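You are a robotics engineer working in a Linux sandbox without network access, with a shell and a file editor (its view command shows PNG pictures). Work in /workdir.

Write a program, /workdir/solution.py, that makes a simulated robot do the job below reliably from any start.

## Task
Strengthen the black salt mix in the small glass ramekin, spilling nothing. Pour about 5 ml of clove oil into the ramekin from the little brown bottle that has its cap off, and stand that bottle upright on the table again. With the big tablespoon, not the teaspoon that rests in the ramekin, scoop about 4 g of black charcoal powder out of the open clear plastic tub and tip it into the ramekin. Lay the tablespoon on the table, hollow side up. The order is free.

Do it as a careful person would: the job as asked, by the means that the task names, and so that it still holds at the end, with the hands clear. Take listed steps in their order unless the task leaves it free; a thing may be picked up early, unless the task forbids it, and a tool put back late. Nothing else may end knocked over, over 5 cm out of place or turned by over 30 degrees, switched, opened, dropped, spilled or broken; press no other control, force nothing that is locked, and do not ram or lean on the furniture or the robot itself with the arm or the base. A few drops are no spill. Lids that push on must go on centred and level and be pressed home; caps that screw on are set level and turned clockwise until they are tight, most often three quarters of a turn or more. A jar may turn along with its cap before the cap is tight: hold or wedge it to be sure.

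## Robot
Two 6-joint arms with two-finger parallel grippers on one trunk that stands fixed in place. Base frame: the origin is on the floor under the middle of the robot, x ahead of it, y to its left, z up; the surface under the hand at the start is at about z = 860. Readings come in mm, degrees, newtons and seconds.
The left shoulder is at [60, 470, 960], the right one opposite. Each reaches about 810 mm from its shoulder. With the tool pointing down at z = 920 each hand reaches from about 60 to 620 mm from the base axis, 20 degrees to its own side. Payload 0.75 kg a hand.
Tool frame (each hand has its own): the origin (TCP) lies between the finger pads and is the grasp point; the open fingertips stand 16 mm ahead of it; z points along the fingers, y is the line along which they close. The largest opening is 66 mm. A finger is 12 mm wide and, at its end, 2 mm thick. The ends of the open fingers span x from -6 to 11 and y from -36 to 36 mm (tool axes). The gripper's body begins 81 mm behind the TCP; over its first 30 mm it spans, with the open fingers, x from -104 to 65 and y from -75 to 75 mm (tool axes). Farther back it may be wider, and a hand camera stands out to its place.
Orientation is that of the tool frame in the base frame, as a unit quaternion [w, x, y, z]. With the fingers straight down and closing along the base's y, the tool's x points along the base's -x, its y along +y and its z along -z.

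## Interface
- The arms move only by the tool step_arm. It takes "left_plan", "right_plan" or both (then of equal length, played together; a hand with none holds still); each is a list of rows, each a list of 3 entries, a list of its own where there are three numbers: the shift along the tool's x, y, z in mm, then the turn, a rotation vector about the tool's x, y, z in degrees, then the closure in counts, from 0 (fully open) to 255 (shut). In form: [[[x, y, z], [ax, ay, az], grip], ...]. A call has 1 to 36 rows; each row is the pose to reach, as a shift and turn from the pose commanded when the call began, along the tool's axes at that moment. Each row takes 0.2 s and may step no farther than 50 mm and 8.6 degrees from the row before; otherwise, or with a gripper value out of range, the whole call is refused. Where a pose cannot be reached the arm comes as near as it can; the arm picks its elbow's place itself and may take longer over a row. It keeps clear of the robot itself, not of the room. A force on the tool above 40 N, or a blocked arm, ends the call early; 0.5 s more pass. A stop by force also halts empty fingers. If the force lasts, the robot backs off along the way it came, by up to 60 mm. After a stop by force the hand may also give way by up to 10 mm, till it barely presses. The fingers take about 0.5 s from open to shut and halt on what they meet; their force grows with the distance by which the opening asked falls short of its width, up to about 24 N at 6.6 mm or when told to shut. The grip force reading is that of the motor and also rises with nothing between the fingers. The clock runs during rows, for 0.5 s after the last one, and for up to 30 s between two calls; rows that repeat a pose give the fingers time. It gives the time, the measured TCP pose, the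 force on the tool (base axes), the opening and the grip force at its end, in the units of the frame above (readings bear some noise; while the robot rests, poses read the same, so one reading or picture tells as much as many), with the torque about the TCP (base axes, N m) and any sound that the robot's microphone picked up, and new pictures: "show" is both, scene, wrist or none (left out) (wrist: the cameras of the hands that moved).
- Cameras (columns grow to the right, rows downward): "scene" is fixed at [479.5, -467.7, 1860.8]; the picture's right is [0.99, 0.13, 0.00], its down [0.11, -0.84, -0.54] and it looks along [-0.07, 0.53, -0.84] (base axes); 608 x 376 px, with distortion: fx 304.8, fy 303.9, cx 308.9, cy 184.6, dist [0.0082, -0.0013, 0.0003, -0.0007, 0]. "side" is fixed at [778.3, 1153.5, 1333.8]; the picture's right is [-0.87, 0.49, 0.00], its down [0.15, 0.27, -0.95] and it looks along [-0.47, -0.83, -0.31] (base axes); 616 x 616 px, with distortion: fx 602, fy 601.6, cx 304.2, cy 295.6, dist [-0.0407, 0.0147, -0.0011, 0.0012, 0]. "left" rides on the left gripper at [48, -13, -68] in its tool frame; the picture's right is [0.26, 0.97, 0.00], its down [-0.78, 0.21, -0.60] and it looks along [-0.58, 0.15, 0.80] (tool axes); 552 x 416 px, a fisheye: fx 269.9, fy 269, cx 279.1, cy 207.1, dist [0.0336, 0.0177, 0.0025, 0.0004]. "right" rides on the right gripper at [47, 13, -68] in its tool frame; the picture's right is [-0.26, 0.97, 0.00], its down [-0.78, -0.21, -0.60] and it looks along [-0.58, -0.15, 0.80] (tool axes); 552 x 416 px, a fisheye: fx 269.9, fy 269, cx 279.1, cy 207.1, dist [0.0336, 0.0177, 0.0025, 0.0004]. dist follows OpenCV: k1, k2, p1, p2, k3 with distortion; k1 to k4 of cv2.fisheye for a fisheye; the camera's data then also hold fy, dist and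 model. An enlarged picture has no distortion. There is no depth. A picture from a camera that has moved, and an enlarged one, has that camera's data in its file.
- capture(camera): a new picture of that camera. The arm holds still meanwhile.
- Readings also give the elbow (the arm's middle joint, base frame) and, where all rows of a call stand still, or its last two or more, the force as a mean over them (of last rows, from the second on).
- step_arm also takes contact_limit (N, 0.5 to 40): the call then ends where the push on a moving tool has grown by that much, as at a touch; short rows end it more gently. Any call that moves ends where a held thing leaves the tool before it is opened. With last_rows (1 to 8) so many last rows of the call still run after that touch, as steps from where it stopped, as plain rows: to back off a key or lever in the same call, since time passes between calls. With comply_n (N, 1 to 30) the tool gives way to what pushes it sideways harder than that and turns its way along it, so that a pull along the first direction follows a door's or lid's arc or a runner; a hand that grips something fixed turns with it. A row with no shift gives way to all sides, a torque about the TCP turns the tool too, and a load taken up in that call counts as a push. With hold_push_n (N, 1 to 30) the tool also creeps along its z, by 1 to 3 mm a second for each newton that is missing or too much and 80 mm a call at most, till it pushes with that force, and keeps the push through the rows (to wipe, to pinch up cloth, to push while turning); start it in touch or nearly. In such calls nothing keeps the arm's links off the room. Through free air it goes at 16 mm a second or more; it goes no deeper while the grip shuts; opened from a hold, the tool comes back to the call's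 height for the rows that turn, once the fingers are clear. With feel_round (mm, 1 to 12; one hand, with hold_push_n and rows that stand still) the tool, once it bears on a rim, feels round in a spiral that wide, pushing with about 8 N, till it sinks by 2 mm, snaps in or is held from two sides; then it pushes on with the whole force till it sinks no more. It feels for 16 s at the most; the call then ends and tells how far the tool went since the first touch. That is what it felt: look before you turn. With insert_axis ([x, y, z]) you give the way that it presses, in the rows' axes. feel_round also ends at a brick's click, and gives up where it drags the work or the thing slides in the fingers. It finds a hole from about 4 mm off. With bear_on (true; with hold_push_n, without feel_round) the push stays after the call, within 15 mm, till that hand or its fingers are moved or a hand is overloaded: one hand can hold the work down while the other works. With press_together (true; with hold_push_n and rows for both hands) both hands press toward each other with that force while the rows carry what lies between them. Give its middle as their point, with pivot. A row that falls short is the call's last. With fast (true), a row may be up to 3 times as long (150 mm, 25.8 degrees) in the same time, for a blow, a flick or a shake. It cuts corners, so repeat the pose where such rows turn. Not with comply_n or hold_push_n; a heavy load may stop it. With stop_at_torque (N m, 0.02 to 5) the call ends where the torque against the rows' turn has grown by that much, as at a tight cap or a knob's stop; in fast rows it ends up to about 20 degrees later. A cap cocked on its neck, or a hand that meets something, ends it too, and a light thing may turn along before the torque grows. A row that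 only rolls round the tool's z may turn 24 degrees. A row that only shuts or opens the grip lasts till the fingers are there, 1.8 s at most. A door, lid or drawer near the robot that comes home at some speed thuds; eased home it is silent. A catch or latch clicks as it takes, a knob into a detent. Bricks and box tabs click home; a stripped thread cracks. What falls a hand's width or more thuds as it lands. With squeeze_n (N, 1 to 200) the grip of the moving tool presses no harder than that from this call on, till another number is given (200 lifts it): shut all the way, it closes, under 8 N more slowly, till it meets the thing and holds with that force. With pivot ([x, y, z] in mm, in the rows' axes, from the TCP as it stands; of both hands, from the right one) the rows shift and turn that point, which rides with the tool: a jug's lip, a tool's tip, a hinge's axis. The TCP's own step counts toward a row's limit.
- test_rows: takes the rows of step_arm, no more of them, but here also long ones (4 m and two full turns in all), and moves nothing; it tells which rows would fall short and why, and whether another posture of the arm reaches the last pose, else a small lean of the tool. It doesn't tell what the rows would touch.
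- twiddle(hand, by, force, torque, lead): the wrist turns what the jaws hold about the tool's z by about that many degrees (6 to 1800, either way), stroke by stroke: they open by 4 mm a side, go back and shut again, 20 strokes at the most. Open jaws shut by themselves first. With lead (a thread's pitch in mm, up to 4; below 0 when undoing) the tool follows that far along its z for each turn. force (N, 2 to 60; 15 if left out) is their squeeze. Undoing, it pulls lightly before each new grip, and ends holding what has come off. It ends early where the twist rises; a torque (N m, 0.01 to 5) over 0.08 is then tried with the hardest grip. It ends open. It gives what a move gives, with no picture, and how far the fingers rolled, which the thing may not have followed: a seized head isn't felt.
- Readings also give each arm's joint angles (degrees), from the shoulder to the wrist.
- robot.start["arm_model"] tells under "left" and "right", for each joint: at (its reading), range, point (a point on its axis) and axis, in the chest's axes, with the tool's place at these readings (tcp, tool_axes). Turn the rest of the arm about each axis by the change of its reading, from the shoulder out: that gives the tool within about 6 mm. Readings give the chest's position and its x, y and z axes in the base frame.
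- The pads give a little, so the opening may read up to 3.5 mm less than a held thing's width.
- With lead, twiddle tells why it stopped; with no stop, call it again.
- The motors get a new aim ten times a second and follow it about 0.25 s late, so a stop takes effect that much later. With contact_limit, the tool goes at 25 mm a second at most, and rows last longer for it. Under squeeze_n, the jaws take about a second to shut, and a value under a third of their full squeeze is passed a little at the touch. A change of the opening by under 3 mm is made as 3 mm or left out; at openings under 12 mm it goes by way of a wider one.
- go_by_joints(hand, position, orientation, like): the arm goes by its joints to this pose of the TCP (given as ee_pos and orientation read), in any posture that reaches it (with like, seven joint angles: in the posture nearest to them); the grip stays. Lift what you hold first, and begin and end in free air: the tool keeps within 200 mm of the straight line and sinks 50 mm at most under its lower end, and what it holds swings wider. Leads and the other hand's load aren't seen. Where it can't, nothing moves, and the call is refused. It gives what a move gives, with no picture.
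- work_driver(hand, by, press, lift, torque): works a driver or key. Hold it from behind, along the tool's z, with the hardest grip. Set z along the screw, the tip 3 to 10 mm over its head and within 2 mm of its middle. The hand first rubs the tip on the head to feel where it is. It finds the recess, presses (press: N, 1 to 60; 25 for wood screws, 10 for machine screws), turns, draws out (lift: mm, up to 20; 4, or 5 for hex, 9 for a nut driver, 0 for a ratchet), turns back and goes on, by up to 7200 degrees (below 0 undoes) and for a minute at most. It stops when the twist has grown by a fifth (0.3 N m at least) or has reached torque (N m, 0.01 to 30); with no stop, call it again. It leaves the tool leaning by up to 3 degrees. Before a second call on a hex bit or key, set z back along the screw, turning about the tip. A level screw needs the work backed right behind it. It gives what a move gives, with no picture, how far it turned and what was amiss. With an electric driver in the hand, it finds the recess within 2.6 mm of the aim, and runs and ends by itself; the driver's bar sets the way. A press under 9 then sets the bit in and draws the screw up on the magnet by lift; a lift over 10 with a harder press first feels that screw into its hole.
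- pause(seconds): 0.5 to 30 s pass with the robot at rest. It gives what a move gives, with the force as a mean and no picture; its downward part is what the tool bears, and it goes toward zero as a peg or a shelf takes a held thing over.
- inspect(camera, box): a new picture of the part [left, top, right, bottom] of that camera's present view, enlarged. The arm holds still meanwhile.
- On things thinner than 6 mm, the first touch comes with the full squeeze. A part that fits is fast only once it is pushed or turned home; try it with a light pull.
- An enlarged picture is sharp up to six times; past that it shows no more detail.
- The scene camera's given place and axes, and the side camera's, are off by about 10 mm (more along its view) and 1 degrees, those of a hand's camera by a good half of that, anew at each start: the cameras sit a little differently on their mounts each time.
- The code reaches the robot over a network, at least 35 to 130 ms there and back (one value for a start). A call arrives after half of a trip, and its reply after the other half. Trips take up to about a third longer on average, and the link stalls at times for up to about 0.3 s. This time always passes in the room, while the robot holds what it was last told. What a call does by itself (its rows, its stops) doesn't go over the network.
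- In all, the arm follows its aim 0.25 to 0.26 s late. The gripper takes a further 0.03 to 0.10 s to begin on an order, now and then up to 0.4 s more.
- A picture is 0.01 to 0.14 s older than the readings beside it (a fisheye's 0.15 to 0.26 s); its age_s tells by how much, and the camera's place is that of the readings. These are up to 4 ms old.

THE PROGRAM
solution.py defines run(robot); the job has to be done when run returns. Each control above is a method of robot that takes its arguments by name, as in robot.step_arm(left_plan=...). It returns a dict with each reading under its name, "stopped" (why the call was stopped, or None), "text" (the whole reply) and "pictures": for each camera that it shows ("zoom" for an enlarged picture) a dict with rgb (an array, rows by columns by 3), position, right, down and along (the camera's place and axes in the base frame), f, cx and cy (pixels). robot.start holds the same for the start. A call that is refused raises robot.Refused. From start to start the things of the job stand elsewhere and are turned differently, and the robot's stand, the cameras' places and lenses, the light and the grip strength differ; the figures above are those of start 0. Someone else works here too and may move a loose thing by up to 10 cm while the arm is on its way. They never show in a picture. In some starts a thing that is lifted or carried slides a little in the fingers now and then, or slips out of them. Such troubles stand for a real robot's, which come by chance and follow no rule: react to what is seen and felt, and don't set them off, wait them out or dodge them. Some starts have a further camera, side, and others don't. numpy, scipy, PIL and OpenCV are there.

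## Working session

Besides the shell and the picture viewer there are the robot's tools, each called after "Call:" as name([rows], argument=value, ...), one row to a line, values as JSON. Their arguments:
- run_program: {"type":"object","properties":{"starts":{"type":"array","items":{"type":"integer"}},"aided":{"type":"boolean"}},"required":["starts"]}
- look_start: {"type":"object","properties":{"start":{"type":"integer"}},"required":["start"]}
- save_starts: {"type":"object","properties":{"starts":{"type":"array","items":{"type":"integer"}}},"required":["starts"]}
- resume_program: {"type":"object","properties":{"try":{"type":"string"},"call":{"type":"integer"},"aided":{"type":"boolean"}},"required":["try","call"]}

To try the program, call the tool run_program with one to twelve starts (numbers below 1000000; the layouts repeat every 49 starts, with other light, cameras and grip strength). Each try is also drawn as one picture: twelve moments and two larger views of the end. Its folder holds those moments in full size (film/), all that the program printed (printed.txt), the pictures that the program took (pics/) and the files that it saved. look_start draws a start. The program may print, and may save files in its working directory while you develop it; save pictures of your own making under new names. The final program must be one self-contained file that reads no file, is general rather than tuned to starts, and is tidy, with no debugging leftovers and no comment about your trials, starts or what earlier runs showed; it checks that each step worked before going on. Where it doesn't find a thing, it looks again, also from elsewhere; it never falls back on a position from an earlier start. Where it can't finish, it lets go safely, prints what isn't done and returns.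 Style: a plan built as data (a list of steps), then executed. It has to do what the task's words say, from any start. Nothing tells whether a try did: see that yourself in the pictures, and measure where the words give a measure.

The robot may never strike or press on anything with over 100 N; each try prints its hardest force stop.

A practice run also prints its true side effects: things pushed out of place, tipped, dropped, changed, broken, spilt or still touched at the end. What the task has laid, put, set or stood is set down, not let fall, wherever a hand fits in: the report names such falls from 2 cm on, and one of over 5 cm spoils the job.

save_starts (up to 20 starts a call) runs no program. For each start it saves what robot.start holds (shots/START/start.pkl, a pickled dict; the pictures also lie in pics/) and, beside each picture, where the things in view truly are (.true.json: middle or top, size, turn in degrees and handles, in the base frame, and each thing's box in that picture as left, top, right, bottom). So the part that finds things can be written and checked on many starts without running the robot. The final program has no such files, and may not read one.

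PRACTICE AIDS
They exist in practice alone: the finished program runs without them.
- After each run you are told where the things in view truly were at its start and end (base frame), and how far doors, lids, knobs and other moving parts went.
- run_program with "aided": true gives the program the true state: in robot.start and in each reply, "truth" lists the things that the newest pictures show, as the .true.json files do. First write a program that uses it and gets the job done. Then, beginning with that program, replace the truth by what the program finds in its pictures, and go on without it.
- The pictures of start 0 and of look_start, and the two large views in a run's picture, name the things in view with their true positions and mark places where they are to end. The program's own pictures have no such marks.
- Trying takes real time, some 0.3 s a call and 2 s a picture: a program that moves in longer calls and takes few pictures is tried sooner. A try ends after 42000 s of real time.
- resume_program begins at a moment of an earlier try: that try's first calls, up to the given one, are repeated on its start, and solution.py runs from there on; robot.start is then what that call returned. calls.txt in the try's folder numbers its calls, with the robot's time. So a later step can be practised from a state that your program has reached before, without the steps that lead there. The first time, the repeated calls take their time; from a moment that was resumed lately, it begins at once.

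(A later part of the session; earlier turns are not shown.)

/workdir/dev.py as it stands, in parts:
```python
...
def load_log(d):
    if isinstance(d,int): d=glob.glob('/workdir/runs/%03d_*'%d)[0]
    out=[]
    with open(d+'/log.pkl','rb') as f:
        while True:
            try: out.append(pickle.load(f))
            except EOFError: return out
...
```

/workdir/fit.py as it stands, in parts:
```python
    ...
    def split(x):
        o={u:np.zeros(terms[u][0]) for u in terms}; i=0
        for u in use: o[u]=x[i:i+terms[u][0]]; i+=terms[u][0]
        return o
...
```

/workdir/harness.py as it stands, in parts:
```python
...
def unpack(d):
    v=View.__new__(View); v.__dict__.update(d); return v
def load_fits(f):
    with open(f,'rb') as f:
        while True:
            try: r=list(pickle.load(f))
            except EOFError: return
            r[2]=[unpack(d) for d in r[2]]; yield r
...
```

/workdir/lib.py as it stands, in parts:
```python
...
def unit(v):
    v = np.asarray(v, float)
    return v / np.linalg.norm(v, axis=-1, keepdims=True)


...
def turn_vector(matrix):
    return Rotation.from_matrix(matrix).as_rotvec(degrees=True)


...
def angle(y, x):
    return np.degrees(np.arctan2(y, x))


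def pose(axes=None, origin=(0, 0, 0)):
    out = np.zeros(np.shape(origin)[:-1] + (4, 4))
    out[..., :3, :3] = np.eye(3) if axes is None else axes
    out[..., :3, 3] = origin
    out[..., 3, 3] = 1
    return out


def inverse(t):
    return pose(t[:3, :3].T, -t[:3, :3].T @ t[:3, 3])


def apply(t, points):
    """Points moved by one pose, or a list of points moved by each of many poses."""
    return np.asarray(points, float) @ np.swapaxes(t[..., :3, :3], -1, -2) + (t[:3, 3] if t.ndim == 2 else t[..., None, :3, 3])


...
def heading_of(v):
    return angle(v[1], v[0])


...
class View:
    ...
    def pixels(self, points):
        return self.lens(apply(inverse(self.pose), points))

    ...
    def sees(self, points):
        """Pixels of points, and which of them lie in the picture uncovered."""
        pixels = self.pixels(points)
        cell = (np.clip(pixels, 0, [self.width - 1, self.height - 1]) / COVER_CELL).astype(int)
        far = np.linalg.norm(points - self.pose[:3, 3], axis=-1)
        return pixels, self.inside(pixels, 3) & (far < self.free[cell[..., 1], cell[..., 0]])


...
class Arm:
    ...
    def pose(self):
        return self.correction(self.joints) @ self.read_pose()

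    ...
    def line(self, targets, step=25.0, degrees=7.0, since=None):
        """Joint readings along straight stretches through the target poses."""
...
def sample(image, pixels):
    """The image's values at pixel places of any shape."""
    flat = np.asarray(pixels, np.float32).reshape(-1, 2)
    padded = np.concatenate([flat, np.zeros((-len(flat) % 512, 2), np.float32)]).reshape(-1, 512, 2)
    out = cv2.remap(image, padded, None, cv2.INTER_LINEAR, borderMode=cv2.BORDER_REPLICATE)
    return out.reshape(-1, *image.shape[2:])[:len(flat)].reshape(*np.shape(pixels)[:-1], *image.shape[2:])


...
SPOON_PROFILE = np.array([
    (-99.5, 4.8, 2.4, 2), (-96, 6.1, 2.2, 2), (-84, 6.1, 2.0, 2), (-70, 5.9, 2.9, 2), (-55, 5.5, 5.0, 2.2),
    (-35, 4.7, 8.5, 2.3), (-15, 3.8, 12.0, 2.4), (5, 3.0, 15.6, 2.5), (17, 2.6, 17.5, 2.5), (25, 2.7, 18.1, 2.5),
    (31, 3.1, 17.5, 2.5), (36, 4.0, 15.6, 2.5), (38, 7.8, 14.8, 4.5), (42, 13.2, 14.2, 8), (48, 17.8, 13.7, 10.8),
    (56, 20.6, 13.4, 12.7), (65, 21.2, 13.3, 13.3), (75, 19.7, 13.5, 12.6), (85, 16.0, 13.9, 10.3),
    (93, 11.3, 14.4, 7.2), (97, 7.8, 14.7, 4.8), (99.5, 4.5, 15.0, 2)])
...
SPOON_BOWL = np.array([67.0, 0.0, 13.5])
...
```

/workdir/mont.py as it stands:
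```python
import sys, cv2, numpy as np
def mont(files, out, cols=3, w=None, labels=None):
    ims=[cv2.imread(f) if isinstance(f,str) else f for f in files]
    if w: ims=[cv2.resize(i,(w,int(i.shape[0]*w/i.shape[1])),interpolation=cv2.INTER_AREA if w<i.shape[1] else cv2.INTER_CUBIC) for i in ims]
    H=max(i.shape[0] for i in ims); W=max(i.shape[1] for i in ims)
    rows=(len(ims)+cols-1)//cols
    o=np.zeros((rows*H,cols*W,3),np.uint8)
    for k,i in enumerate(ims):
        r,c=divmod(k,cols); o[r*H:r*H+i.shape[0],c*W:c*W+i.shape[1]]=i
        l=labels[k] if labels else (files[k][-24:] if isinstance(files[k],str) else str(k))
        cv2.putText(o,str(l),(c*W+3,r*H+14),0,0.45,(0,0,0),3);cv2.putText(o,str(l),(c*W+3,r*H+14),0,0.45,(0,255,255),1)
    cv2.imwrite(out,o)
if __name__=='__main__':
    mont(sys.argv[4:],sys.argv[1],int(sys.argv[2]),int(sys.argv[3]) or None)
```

View /workdir/v/a.jpg

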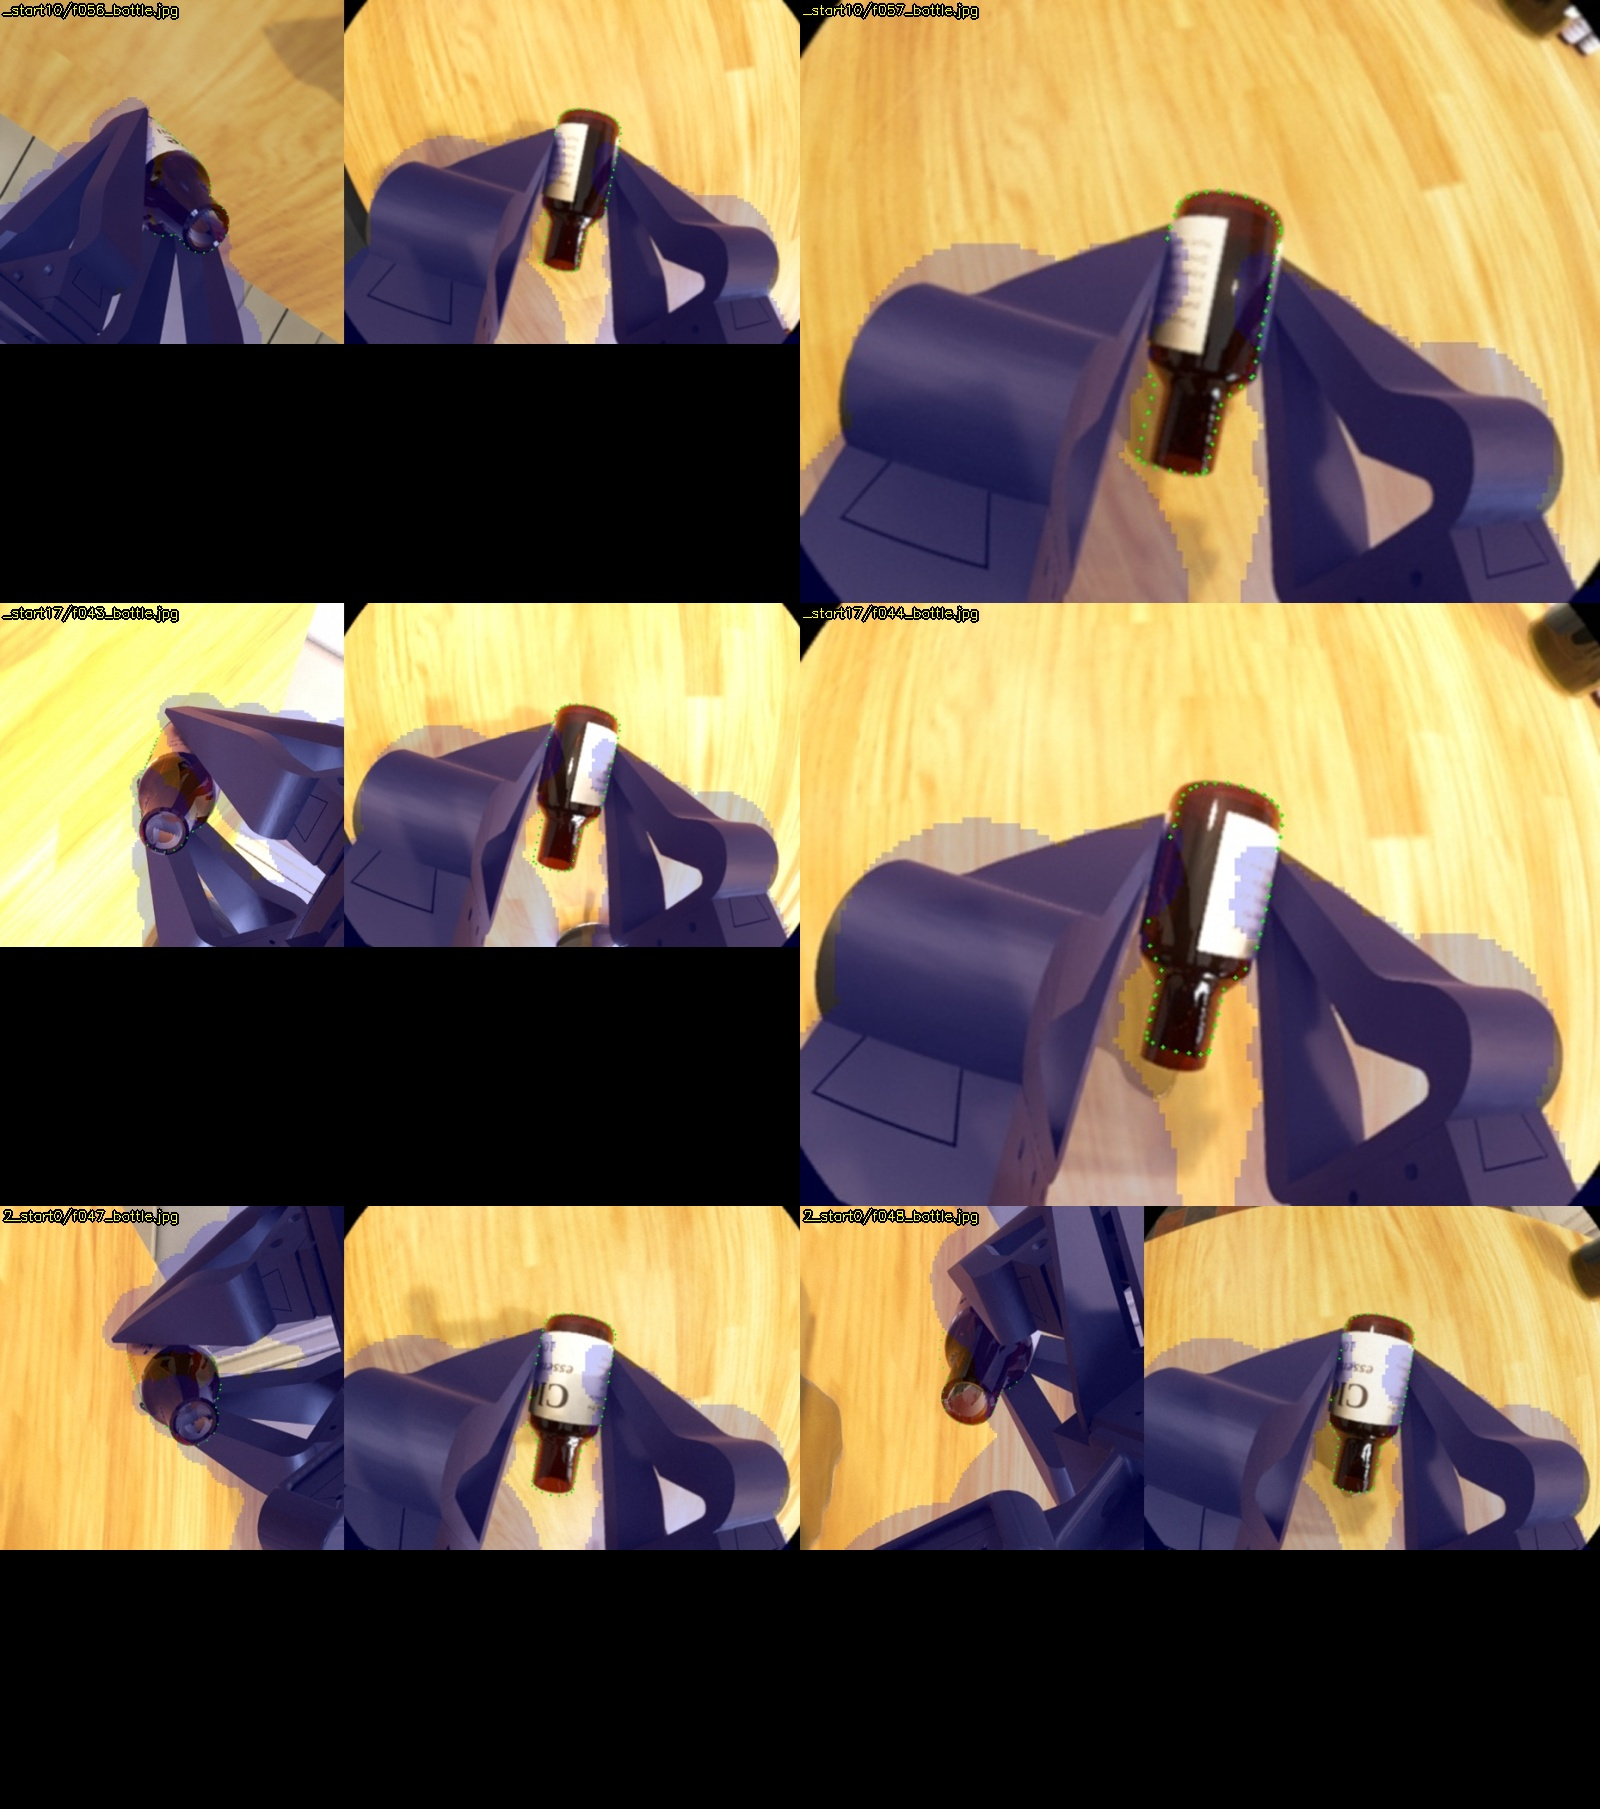

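```bash
cd /workdir; export OMP_NUM_THREADS=1
cat > t.py <<'E'
from harness import *
from mont import mont
cam=sys.argv[1]; ims=[];lab=[]
for s in sys.argv[2:]:
    for k in range(4,22,1):
        if (k-1)%3==1 : continue
        f=f'runs/022_start{s}/p{k:02d}{cam}.view'
        if os.path.exists(f):
            v=unpack(pickle.load(open(f,'rb'))); ims.append(v.rgb[...,::-1].copy()); lab.append('%s %.0f'%(s,v.info['tilt']))
        else: ims.append(np.zeros((400,400,3),np.uint8)); lab.append('-')
mont(ims,'v/a.jpg',12,150,lab)
E
python t.py h 0 2 4 6 10 12 17 30
```

```text
(no output)
```

View /workdir/v/a.jpg

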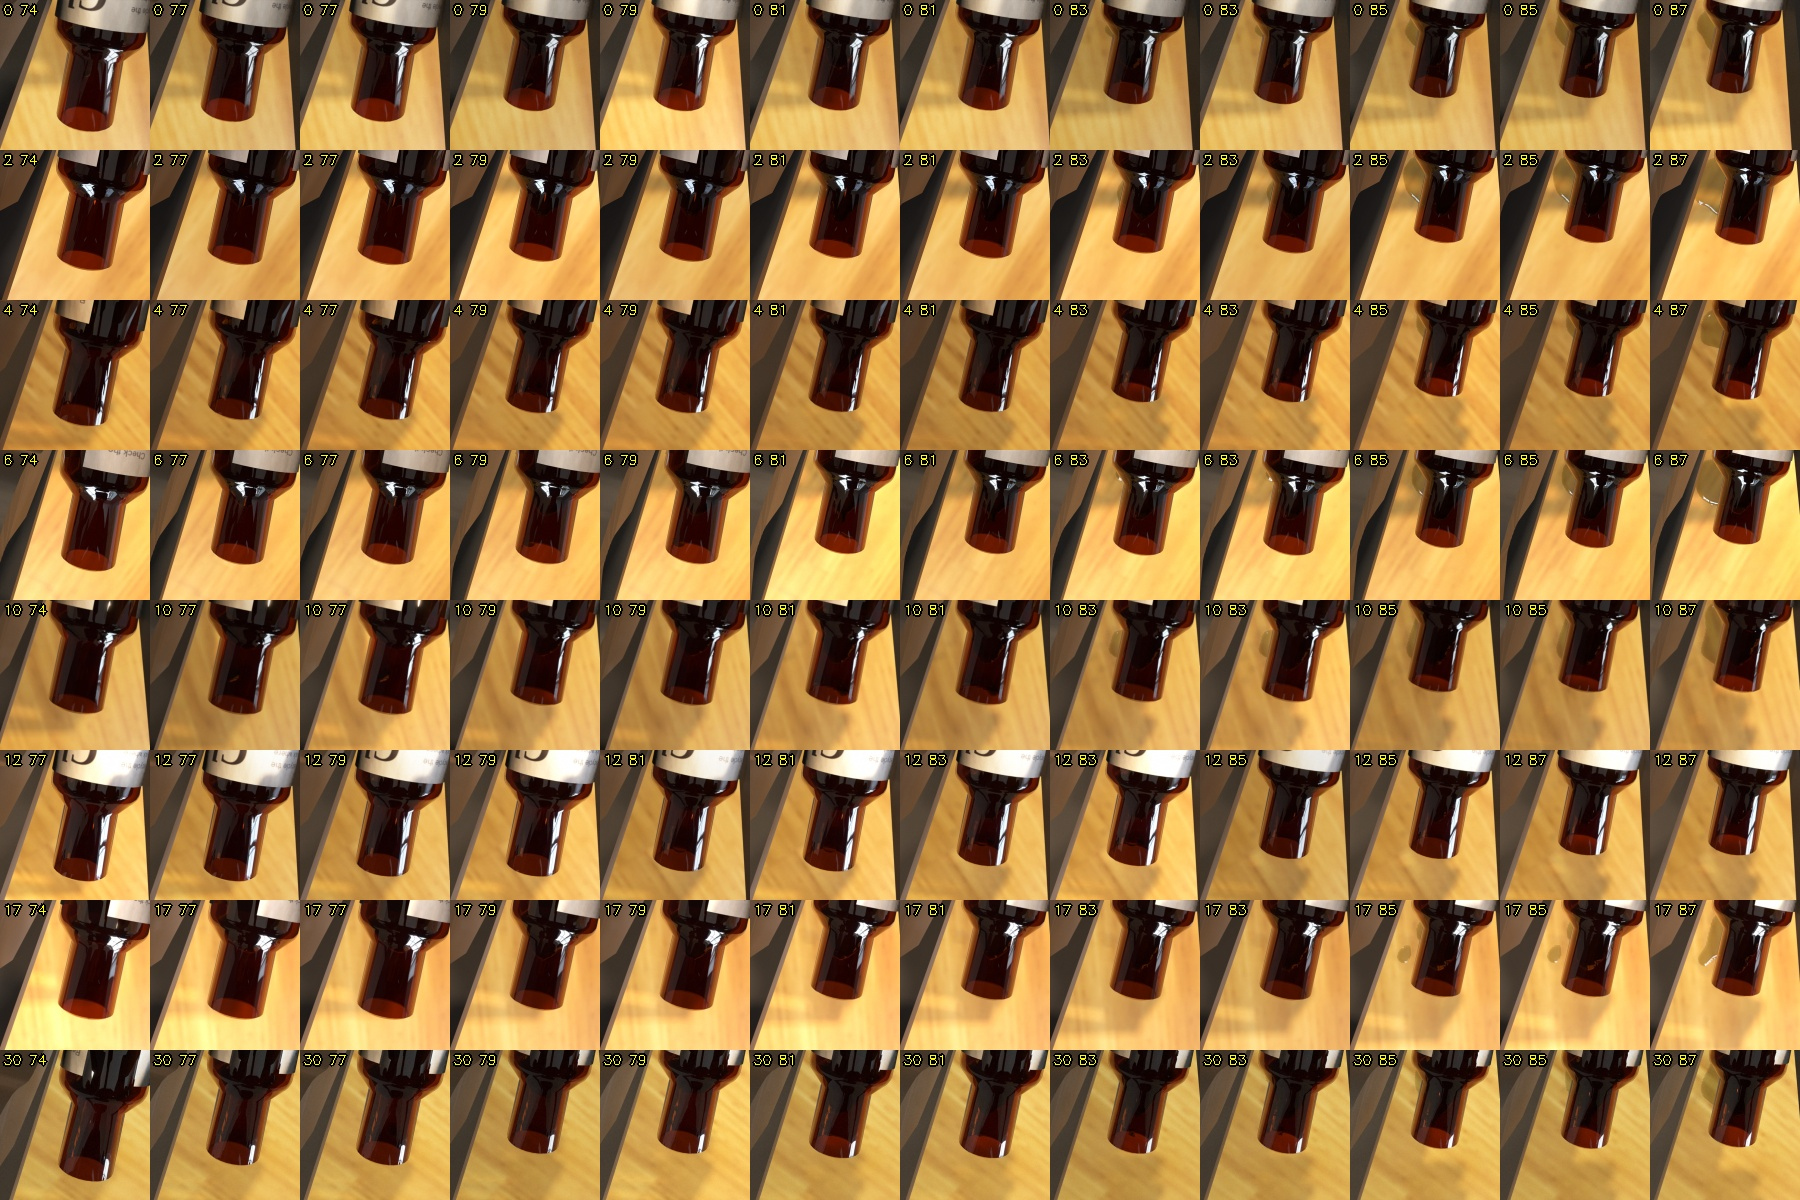

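```bash
cd /workdir; export OMP_NUM_THREADS=1; sed -i 's/range(4,22,1)/range(7,25,1)/' t.py; python t.py o 0 2 4 6 10 12 17 30
```

```text
(no output)
```

View /workdir/v/a.jpg

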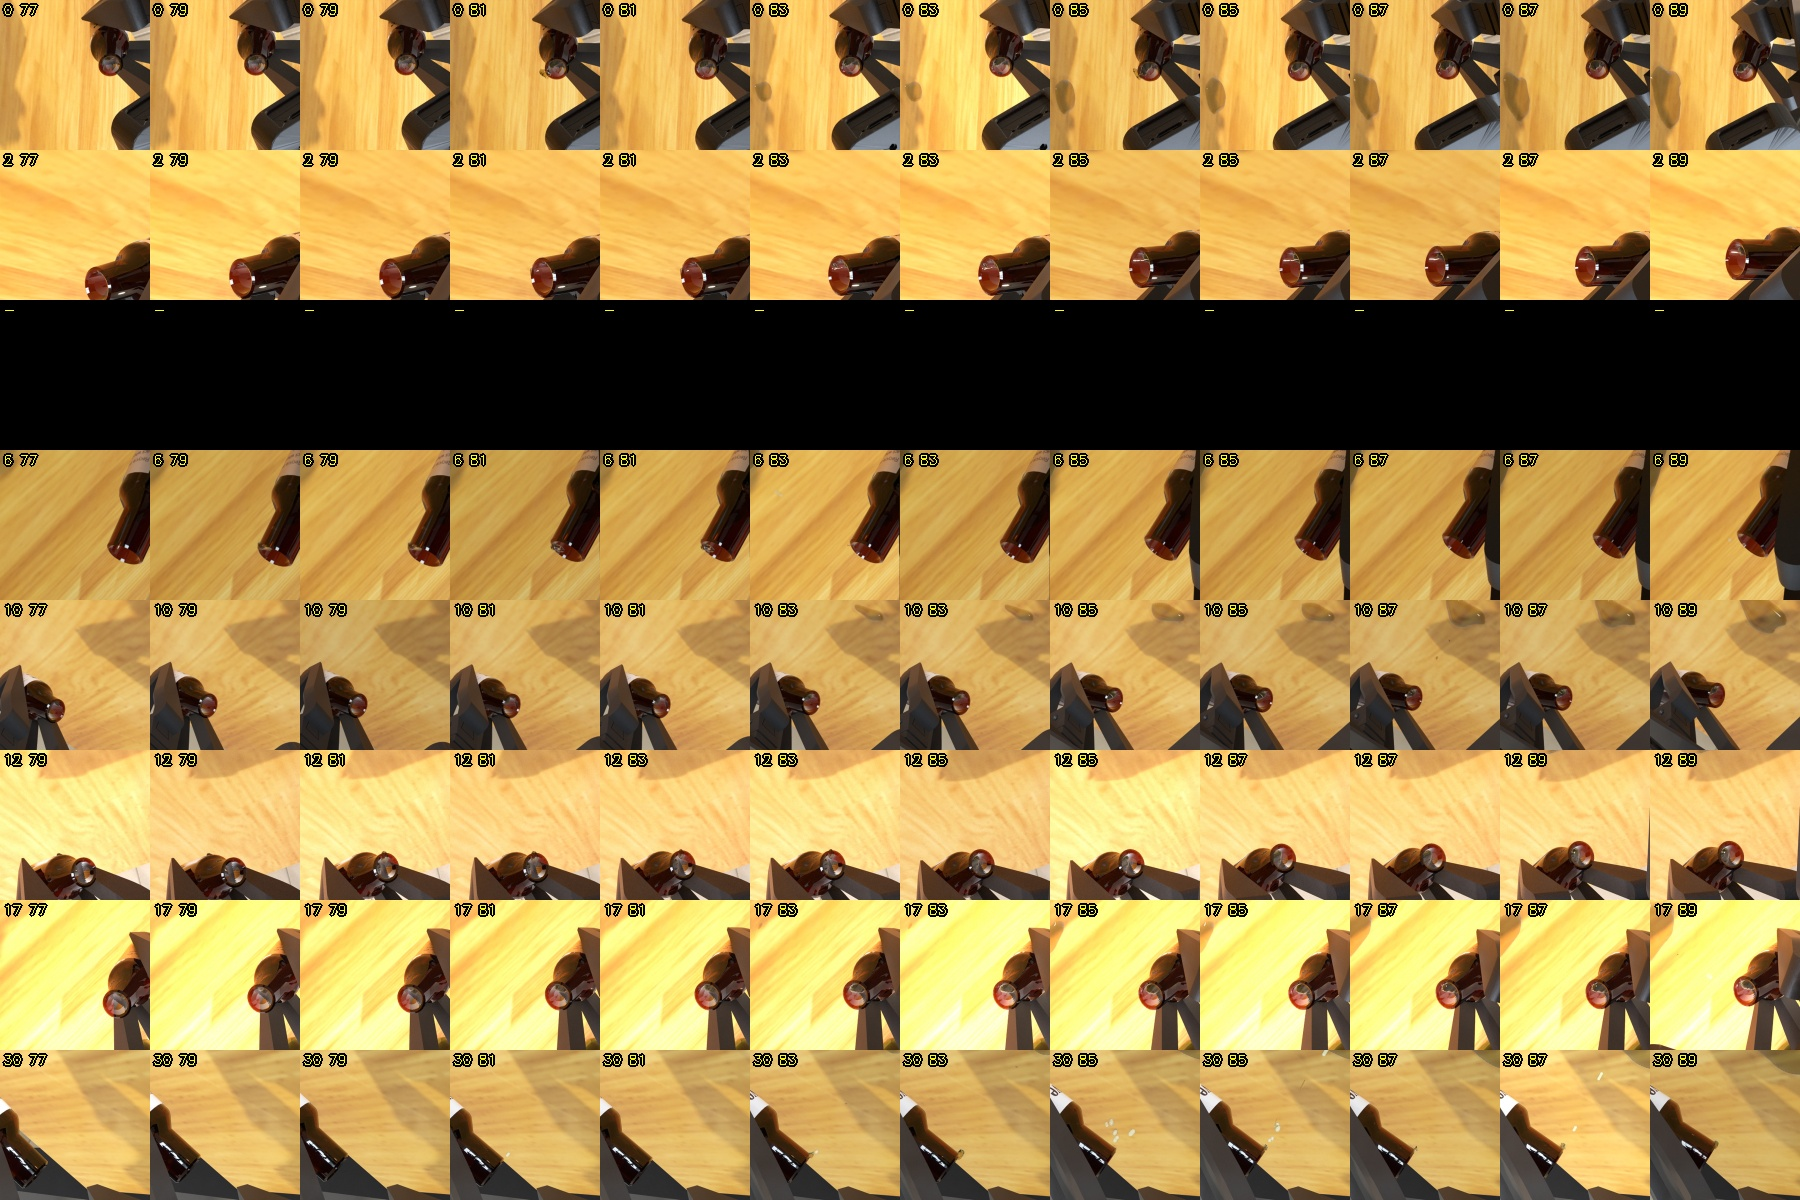

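```bash
cd /workdir; export OMP_NUM_THREADS=1
cat > t.py <<'E'
from dev import *
L=load_log(sys.argv[1]); side=sys.argv[2]
for i in range(int(sys.argv[3]),min(len(L),int(sys.argv[4]))):
    n,k,r=L[i]
    if side+'_width' in r: print(i,n,[(x[0],len(k[x])) for x in k if 'plan' in x],r['time'],r[side+'_ee_pos'],r[side+'_width'],r[side+'_gripper_force'],r[side+'_wrist_force'],[ (x,r[x]) for x in r if 'sound' in x or 'hear' in x])
    else: print(i,n,k.get('camera'))
E
python t.py runs/022_start22 right 143 166; python - <<'E'
import sys; sys.path.insert(0,'/workdir')
from dev import *
L=load_log('/workdir/runs/022_start34'); print(L[130][2]['text'][:1500])
E
```

```text
143 inspect left
144 step_arm [('r', 36)] 185.8 [478.3, -33.1, 983.1] 10.1 30.4 [11.7, 16.6, -6.1] []
145 step_arm [('r', 12)] 188.8 [466.8, -36.8, 1035.1] 10.1 29.9 [0.0, 0.3, -9.7] []
146 step_arm [('r', 1)] 189.6 [467.7, -37.5, 1034.9] 10.1 29.6 [4.4, 9.8, -1.3] []
147 inspect scene
148 capture right
149 inspect left
150 inspect scene
151 inspect left
152 step_arm [('l', 15)] 194.0 [467.8, -38.1, 1034.4] 10.1 29.6 [2.3, 6.6, -1.8] []
153 step_arm [('l', 1)] 194.8 [467.8, -38.2, 1034.4] 10.1 30.3 [3.1, 5.2, -1.5] []
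154 step_arm [('r', 15)] 198.6 [334.4, 25.0, 1025.2] 9.0 30.3 [1.6, 1.7, 5.4] []
155 step_arm [('r', 1)] 199.5 [334.4, 25.1, 1025.3] 9.0 29.5 [-0.4, 4.2, -1.5] []
156 step_arm [('l', 12)] 202.7 [334.5, 24.9, 1025.3] 9.0 29.9 [0.3, 4.7, -2.3] []
157 step_arm [('l', 1)] 203.7 [334.6, 24.9, 1025.4] 9.0 29.4 [0.8, 4.4, -2.0] []
158 inspect scene
159 inspect scene
160 inspect left
161 inspect scene
162 inspect scene
163 capture right
164 inspect scene
165 capture right
time: 164.0
left_ee_pos: [606.5, 167.1, 975.6]
left_orientation: [0.374, 0.421, 0.81, -0.165]
left_wrist_force: [5.9, -2.0, 2.7]
left_wrist_torque: [0.14, 0.25, -0.19]
left_width: 0.0
left_gripper_force: 17.6
left_joint angles: [22.4, 30.1, 0.0, 75.6, 37.7, 36.1, -55.9]
left_elbow: [247.0, 393.0, 1189.9]
right_ee_pos: [269.6, -466.6, 1143.3]
right_orientation: [-0.007, 0.011, 1.0, 0.004]
right_wrist_force: [-1.0, 0.1, -0.5]
right_wrist_torque: [-0.04, -0.04, 0.0]
right_width: 0.0
right_gripper_force: 12.6
right_joint angles: [0.4, -25.3, 0.0, 98.6, 0.5, 107.6, 1.7]
right_elbow: [-15.2, -471.1, 1257.0]
left joints allow a turn about the tool's z of: [120.0, -230.0]
chest position: [0.0, -0.0, 960.0]
chest axes: [[1.0, 0.0, 0.0], [0.0, 1.0, 0.0], [0.0, 0.0, 1.0]]
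stopped in row 9 (left hand): the held thing left the tool; the commanded pose is now the measured one
```

```bash
cd /workdir; export OMP_NUM_THREADS=1; cat > t2.py <<'E'
from harness import *
from mont import mont
ims=[];lab=[]
for k,cam in ((1,'o'),(1,'s'),(2,'o'),(2,'s')):
    for s in (0,2,4,6,10,17,22,30):
        f=f'runs/022_start{s}/w{k:02d}{cam}.view'
        if os.path.exists(f):
            v=unpack(pickle.load(open(f,'rb'))); ims.append(v.rgb[...,::-1].copy()); e=apply(inverse(v.S),v.pose[:3,3])-SPOON_BOWL; lab.append('%s az%.0f el%.0f d%.0f'%(s,heading_of(e),angle(e[2],np.hypot(*e[:2])),np.linalg.norm(e)))
        else: ims.append(np.zeros((400,400,3),np.uint8)); lab.append('-')
mont(ims,'v/a.jpg',8,230,lab)
E
python t2.py; grep -h "manoeuvre ([-0-9]*, \(8\|14\|20\))" runs/022_start{0,2,4,6,10,17,22,30}/out.txt
```

```text
= manoeuvre (-6, 20) call 163
= manoeuvre (120, 20) call 144
= manoeuvre (-30, 20) call 160
= manoeuvre (126, 20) call 173
= manoeuvre (126, 20) call 183
= manoeuvre (108, 20) call 166
= manoeuvre (24, 20) call 140
= manoeuvre (18, 20) call 131
= manoeuvre (108, 20) call 161
```

View /workdir/v/a.jpg

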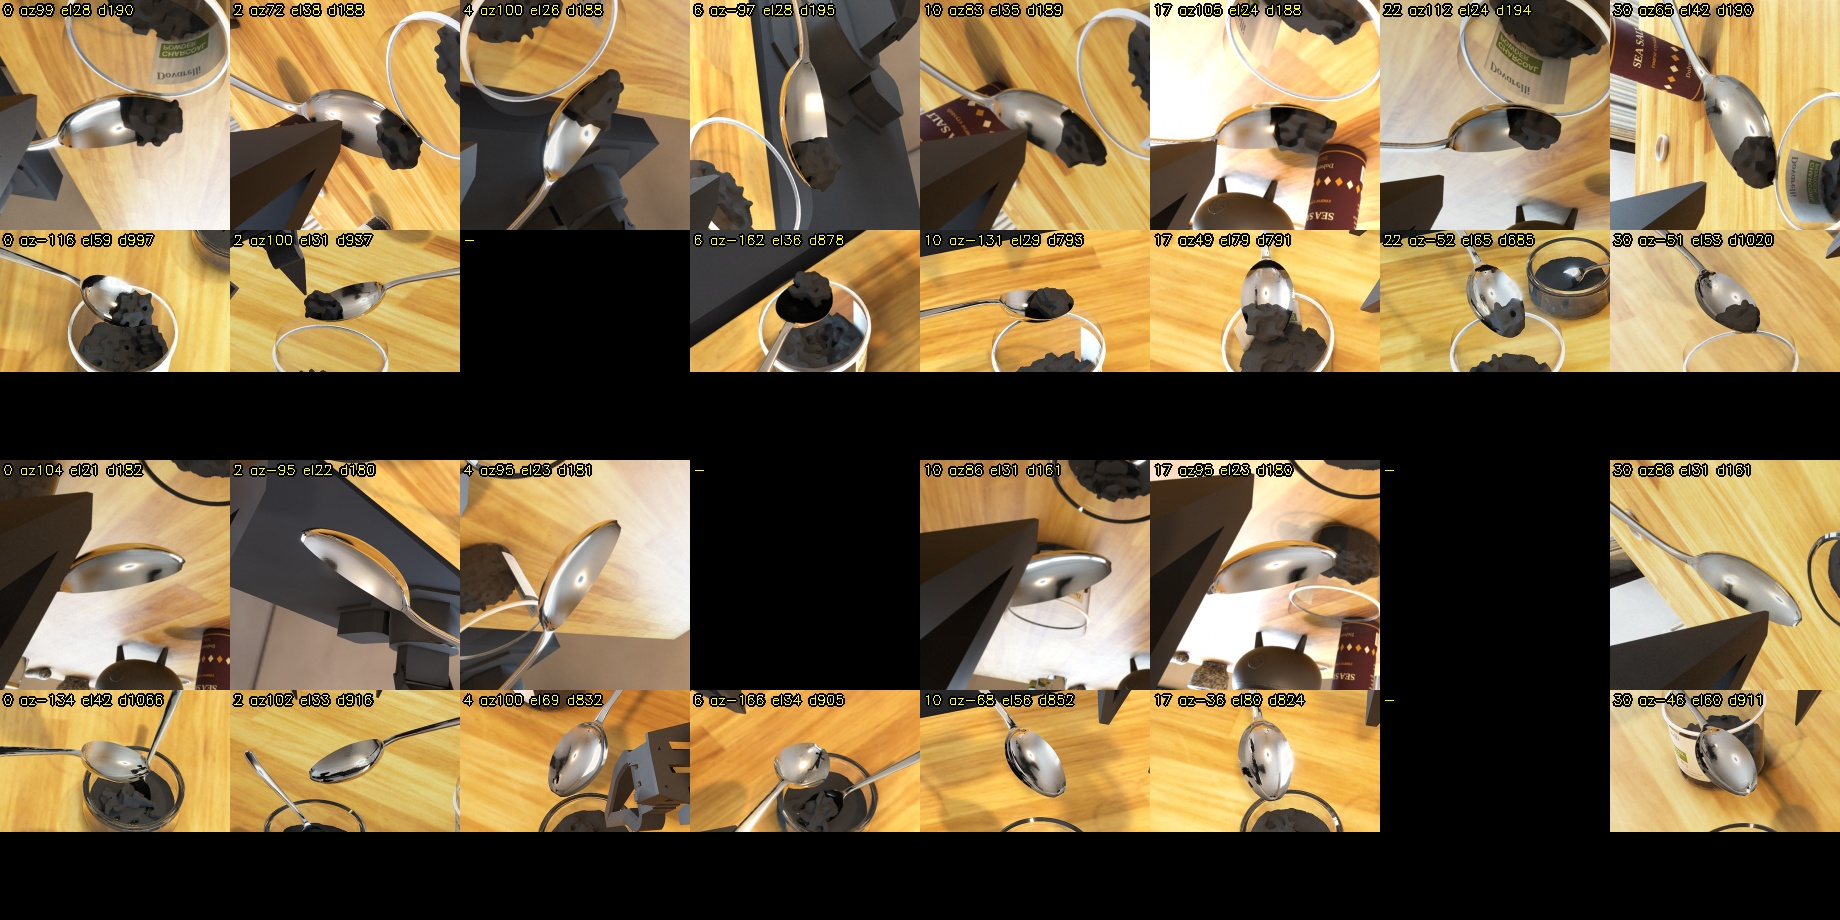

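```bash
cd /workdir; export OMP_NUM_THREADS=1; cat > t2.py <<'E'
from harness import *
from mont import mont
ims=[];lab=[]
def grid(z): 
    x,y=np.meshgrid(np.arange(40,106,0.33),np.arange(-22,22,0.33)); return np.dstack([x,y,0*x+z])
fs=sorted(glob.glob('runs/022_*/w01?.view'))+sorted(glob.glob('runs/021_start30/w0[68]?.view')+glob.glob('runs/021_start30/w10?.view')+glob.glob('runs/021_start22/w0[68]?.view')+glob.glob('runs/021_start25/w06?.view'))
for f in fs:
    d=pickle.load(open(f,'rb')); v=unpack(d)
    if not hasattr(v,'S'): print(d.keys(), d.get('info')); break
    e=apply(inverse(v.S),v.pose[:3,3])-SPOON_BOWL; az,el=heading_of(e),angle(e[2],np.hypot(*e[:2]))
    if el<10: continue
    g=grid(14); im=sample(v.rgb,v.pixels(apply(v.S,g)))[...,::-1]
    im=(255*(im/255.)**0.6).astype(np.uint8)
    for x in range(50,101,10): cv2.line(im,(int((x-40)*3),120),(int((x-40)*3),133),(0,255,0),1)
    ims.append(im); lab.append('%s %s az%.0f el%.0f'%(f[14:].split('/')[0],f[-8:-5],az,el))
mont(ims,'v/a.jpg',8,None,lab)
E
python t2.py
```

```text
(no output)
```

```bash
cd /workdir; export OMP_NUM_THREADS=1; cat > t3.py <<'E'
from harness import *
import harness
A=harness._agr
for d in sorted(glob.glob('runs/022_*')):
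    out=[]; last=None
    for n,name,views,guess,a,k,p,s in load_fits(d+'/fits.pkl'):
        if len(a)==3 and a[1] is not None and name==sys.argv[1]:
            if last is not None and np.array_equal(last,views[0].rgb): continue
            last=views[0].rgb
            E=inverse(a[1])@p@inverse(guess)@a[1]
            out.append('%s %.2f>%.2f(%.1f,%.1f)'%(''.join(v.side[0] for v in views),A(views,name,guess),s,turn_vector(E[:3,:3])[1],np.linalg.norm(E[:3,3])))
    print(d[9:],' | '.join(out))
E
python t3.py bottle;python t3.py spoon
```

```text
start0 sl 0.43>0.51(1.2,1.9) | rl 0.51>0.51(-1.3,1.3) | rl 0.61>0.56(-3.8,2.4)
start10 sl 0.51>0.54(0.5,0.5) | rl 0.48>0.56(-1.7,2.8) | l 0.49>0.53(-7.3,1.5)
start12 sl 0.53>0.57(0.5,1.4) | srl 0.49>0.51(3.3,1.5) | srl 0.48>0.50(-4.0,1.1)
start15 
start17 sl 0.51>0.52(0.5,1.6) | rl 0.50>0.49(-0.1,2.0) | l 0.50>0.53(-4.2,7.8)
start2 sl 0.44>0.56(0.7,4.3) | rl 0.60>0.59(-0.0,0.4) | l 0.54>0.59(-0.9,0.8)
start22 
start25 
start30 l 0.52>0.57(-0.8,2.4) | srl 0.61>0.60(1.3,1.1) | srl 0.60>0.61(-0.4,1.4)
start34 
start4 sl 0.53>0.56(0.2,1.5) | rl 0.58>0.58(0.1,1.6) | sl 0.56>0.56(-1.8,0.9)
start6 sl 0.54>0.56(-0.0,0.7) | rl 0.66>0.67(-0.4,1.0) | l 0.60>0.61(-0.4,1.8)
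start0 sr 0.51>0.53(0.2,3.9) | srl 0.45>0.50(-0.8,2.4) | srl 0.41>0.41(-0.2,0.6) | srl 0.50>0.50(0.3,1.9) | srl 0.48>0.48(-0.3,0.6) | srl 0.44>0.44(-0.7,1.7) | sr 0.43>0.44(-1.2,2.4) | sr 0.43>0.43(0.2,0.7)
start10 sr 0.40>0.41(0.5,1.2) | srl 0.52>0.53(0.2,1.5) | srl 0.39>0.39(0.0,0.4) | srl 0.33>0.52(5.0,3.9) | srl 0.49>0.50(0.3,0.3) | srl 0.49>0.50(-0.3,0.4) | sr 0.45>0.47(0.9,2.1) | sr 0.46>0.48(-1.1,2.3)
start12 
start15 
start17 sr 0.47>0.52(-1.5,1.4) | srl 0.52>0.52(0.0,1.5) | srl 0.44>0.44(0.0,0.5) | srl 0.48>0.50(-0.3,0.9) | srl 0.47>0.48(0.2,0.9) | srl 0.41>0.45(-1.5,0.1) | sr 0.46>0.51(-2.2,5.4) | sr 0.51>0.52(-0.1,0.6)
start2 sr 0.46>0.49(-1.6,0.3) | srl 0.51>0.51(-0.3,1.6) | srl 0.40>0.41(-0.0,1.6) | srl 0.50>0.49(-0.6,0.8) | srl 0.48>0.51(0.3,1.0) | srl 0.51>0.51(-0.2,0.6) | srl 0.42>0.42(0.8,1.3) | srl 0.44>0.48(0.5,1.3)
start22 sr 0.43>0.49(-3.5,3.3) | srl 0.46>0.49(1.1,2.0) | srl 0.40>0.40(-0.2,0.9) | srl 0.43>0.51(-0.6,5.7) | srl 0.47>0.46(0.4,1.3) | srl 0.38>0.46(3.3,0.5) | sr 0.14>0.15(0.6,3.2) | sr 0.14>0.15(0.5,3.3)
start25 
start30 sr 0.38>0.45(-3.1,5.1) | srl 0.54>0.54(0.4,0.9) | srl 0.42>0.42(-0.1,0.3) | srl 0.54>0.55(-0.5,1.0) | srl 0.53>0.53(0.3,0.3) | srl 0.52>0.52(0.2,0.7) | srl 0.49>0.50(0.5,0.8) | srl 0.50>0.49(0.3,0.2)
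start34 sr 0.33>0.37(0.1,2.3)
start4 r 0.42>0.45(-0.2,2.9) | srl 0.44>0.46(0.7,3.4) | srl 0.38>0.38(-0.2,0.3) | srl 0.48>0.46(-0.0,2.6) | rl 0.40>0.40(1.0,1.5) | rl 0.40>0.40(-0.6,0.3) | srl 0.45>0.49(-0.4,1.9) | srl 0.48>0.51(-0.3,1.5)
start6 r 0.50>0.48(0.0,4.8) | r 0.47>0.46(0.3,1.1) | sr 0.45>0.49(-2.2,3.1) | srl 0.39>0.41(1.1,3.3) | srl 0.32>0.32(-0.0,1.6) | srl 0.33>0.36(2.1,4.2) | srl 0.37>0.44(0.1,4.6) | srl 0.43>0.45(-0.5,0.7) | sr 0.46>0.47(1.0,2.4) | sr 0.46>0.48(0.5,2.6)
```

View /workdir/v/a.jpg

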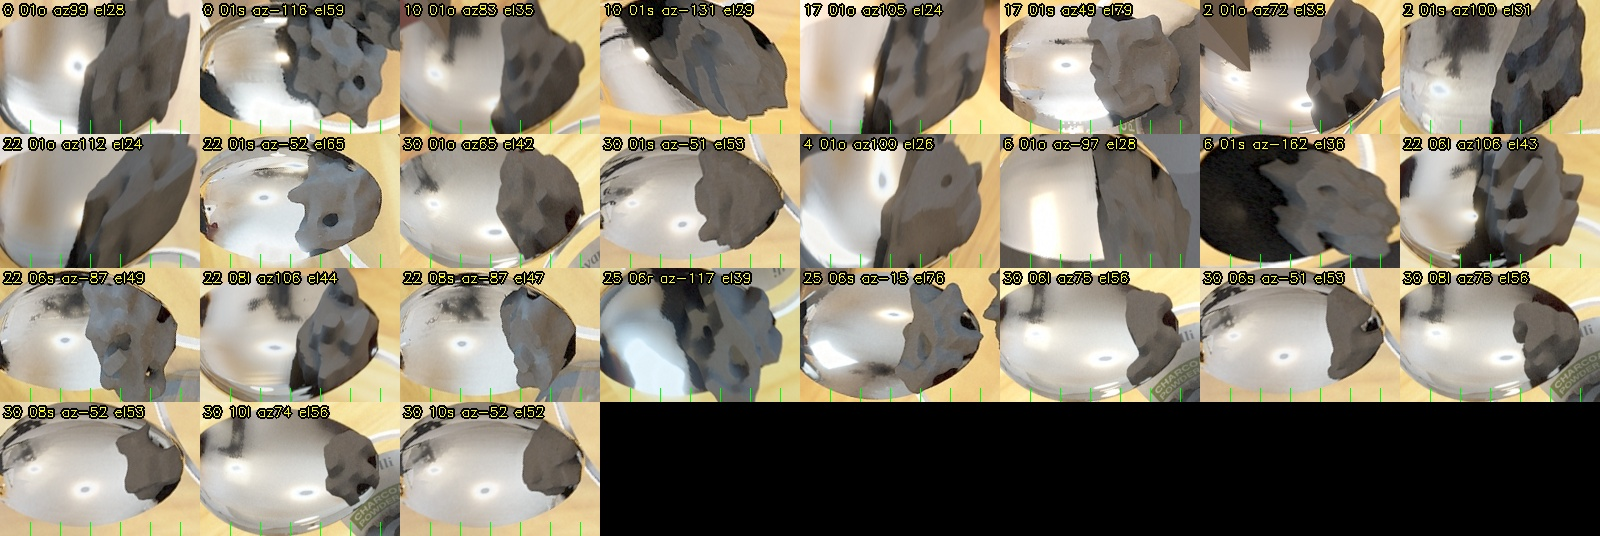

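```bash
cd /workdir; export OMP_NUM_THREADS=1; cat > t2.py <<'E'
from harness import *
import re
G=np.array([(x,y,14.0) for x in np.arange(45.5,99) for y in np.arange(-20,21.) if abs(y)<np.interp(x,*SPOON_PROFILE[:,:2].T)-2])
def weigh(views):
    dark=np.ones(len(G),bool); seen=~dark; info=[]
    for v in views:
        e=apply(inverse(v.S),v.pose[:3,3])-SPOON_BOWL
        if unit(e)[2]<0.25: continue
        px,ok=v.sees(apply(v.S,G)); grey=v.rgb.max(-1).astype(np.float32); val=sample(grey,px); ref=np.percentile(grey,90)
        d=val<0.42*ref; dark&=d|~ok; seen|=ok; info.append('%s ref %.0f lump %.0f-%.0f A %d seen %.2f'%(v.side,ref,*np.percentile(val[(G[:,0]>85)&(G[:,0]<93)],[50,90]),(d&ok).sum(),ok.mean()))
    return (dark&seen).sum(),info
fs=sorted(set(f[:-6] for f in glob.glob('runs/022_*/w0[12]?.view')))+['runs/021_start30/w06','runs/021_start30/w08','runs/021_start30/w10','runs/021_start22/w06','runs/021_start22/w08','runs/021_start25/w06']+['runs/021_start%d/w%02d'%(s,k) for s in(6,17) for k in (6,8,10)]
for f in fs:
    vs=[unpack(pickle.load(open(x,'rb'))) for x in glob.glob(f+'?.view')]
    A,info=weigh(vs); print(f[5:],A,'%.1f'%(4*(A/640)**1.5),' | '.join(info))
E
python t2.py
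```

```text
022_start0/w01 681 4.4 left ref 242 lump 42-50 A 780 seen 1.00 | scene ref 243 lump 68-84 A 868 seen 1.00
022_start0/w02 0 0.0 left ref 235 lump 132-226 A 131 seen 0.97 | scene ref 241 lump 166-195 A 113 seen 1.00
022_start10/w01 821 5.8 left ref 223 lump 42-55 A 842 seen 0.99 | scene ref 248 lump 68-72 A 1162 seen 1.00
022_start10/w02 137 0.4 left ref 245 lump 136-184 A 195 seen 0.71 | scene ref 251 lump 153-179 A 327 seen 1.00
022_start17/w01 717 4.7 left ref 255 lump 71-79 A 945 seen 1.00 | scene ref 255 lump 71-80 A 722 seen 1.00
022_start17/w02 67 0.1 left ref 255 lump 171-181 A 204 seen 1.00 | scene ref 255 lump 174-211 A 172 seen 1.00
022_start2/w01 687 4.4 left ref 248 lump 45-57 A 659 seen 0.92 | scene ref 224 lump 40-49 A 972 seen 1.00
022_start2/w02 201 0.7 left ref 233 lump 199-220 A 376 seen 1.00 | scene ref 224 lump 130-184 A 267 seen 1.00
022_start22/w01 518 2.9 left ref 217 lump 46-54 A 763 seen 1.00 | scene ref 226 lump 81-98 A 571 seen 1.00
022_start30/w01 614 3.8 left ref 245 lump 52-66 A 671 seen 1.00 | scene ref 235 lump 59-63 A 694 seen 1.00
022_start30/w02 73 0.2 left ref 233 lump 182-205 A 191 seen 0.98 | scene ref 234 lump 168-203 A 177 seen 1.00
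022_start4/w01 776 5.3 left ref 214 lump 59-65 A 776 seen 1.00
022_start4/w02 13 0.0 left ref 240 lump 161-179 A 23 seen 1.00 | scene ref 240 lump 132-175 A 204 seen 1.00
022_start6/w01 697 4.5 left ref 254 lump 61-65 A 697 seen 1.00 | scene ref 232 lump 60-63 A 1652 seen 1.00
022_start6/w02 110 0.3 scene ref 245 lump 157-225 A 110 seen 1.00Traceback (most recent call last):
  File "/workdir/t2.py", line 15, in <module>
    A,info=weigh(vs); print(f[5:],A,'%.1f'%(4*(A/640)**1.5),' | '.join(info))
           ~~~~~^^^^
  File "/workdir/t2.py", line 10, in weigh
    d=val<0.42*ref; dark&=d|~ok; seen|=ok; info.append('%s ref %.0f lump %.0f-%.0f A %d seen %.2f'%(v.side,ref,*np.percentile(val[(G[:,0]>85)&(G[:,0]<93)],[50,90]),(d&ok).sum(),ok.mean()))
                                                                                                    ^^^^^^
AttributeError: 'View' object has no attribute 'side'. Did you mean: 'inside'?
```

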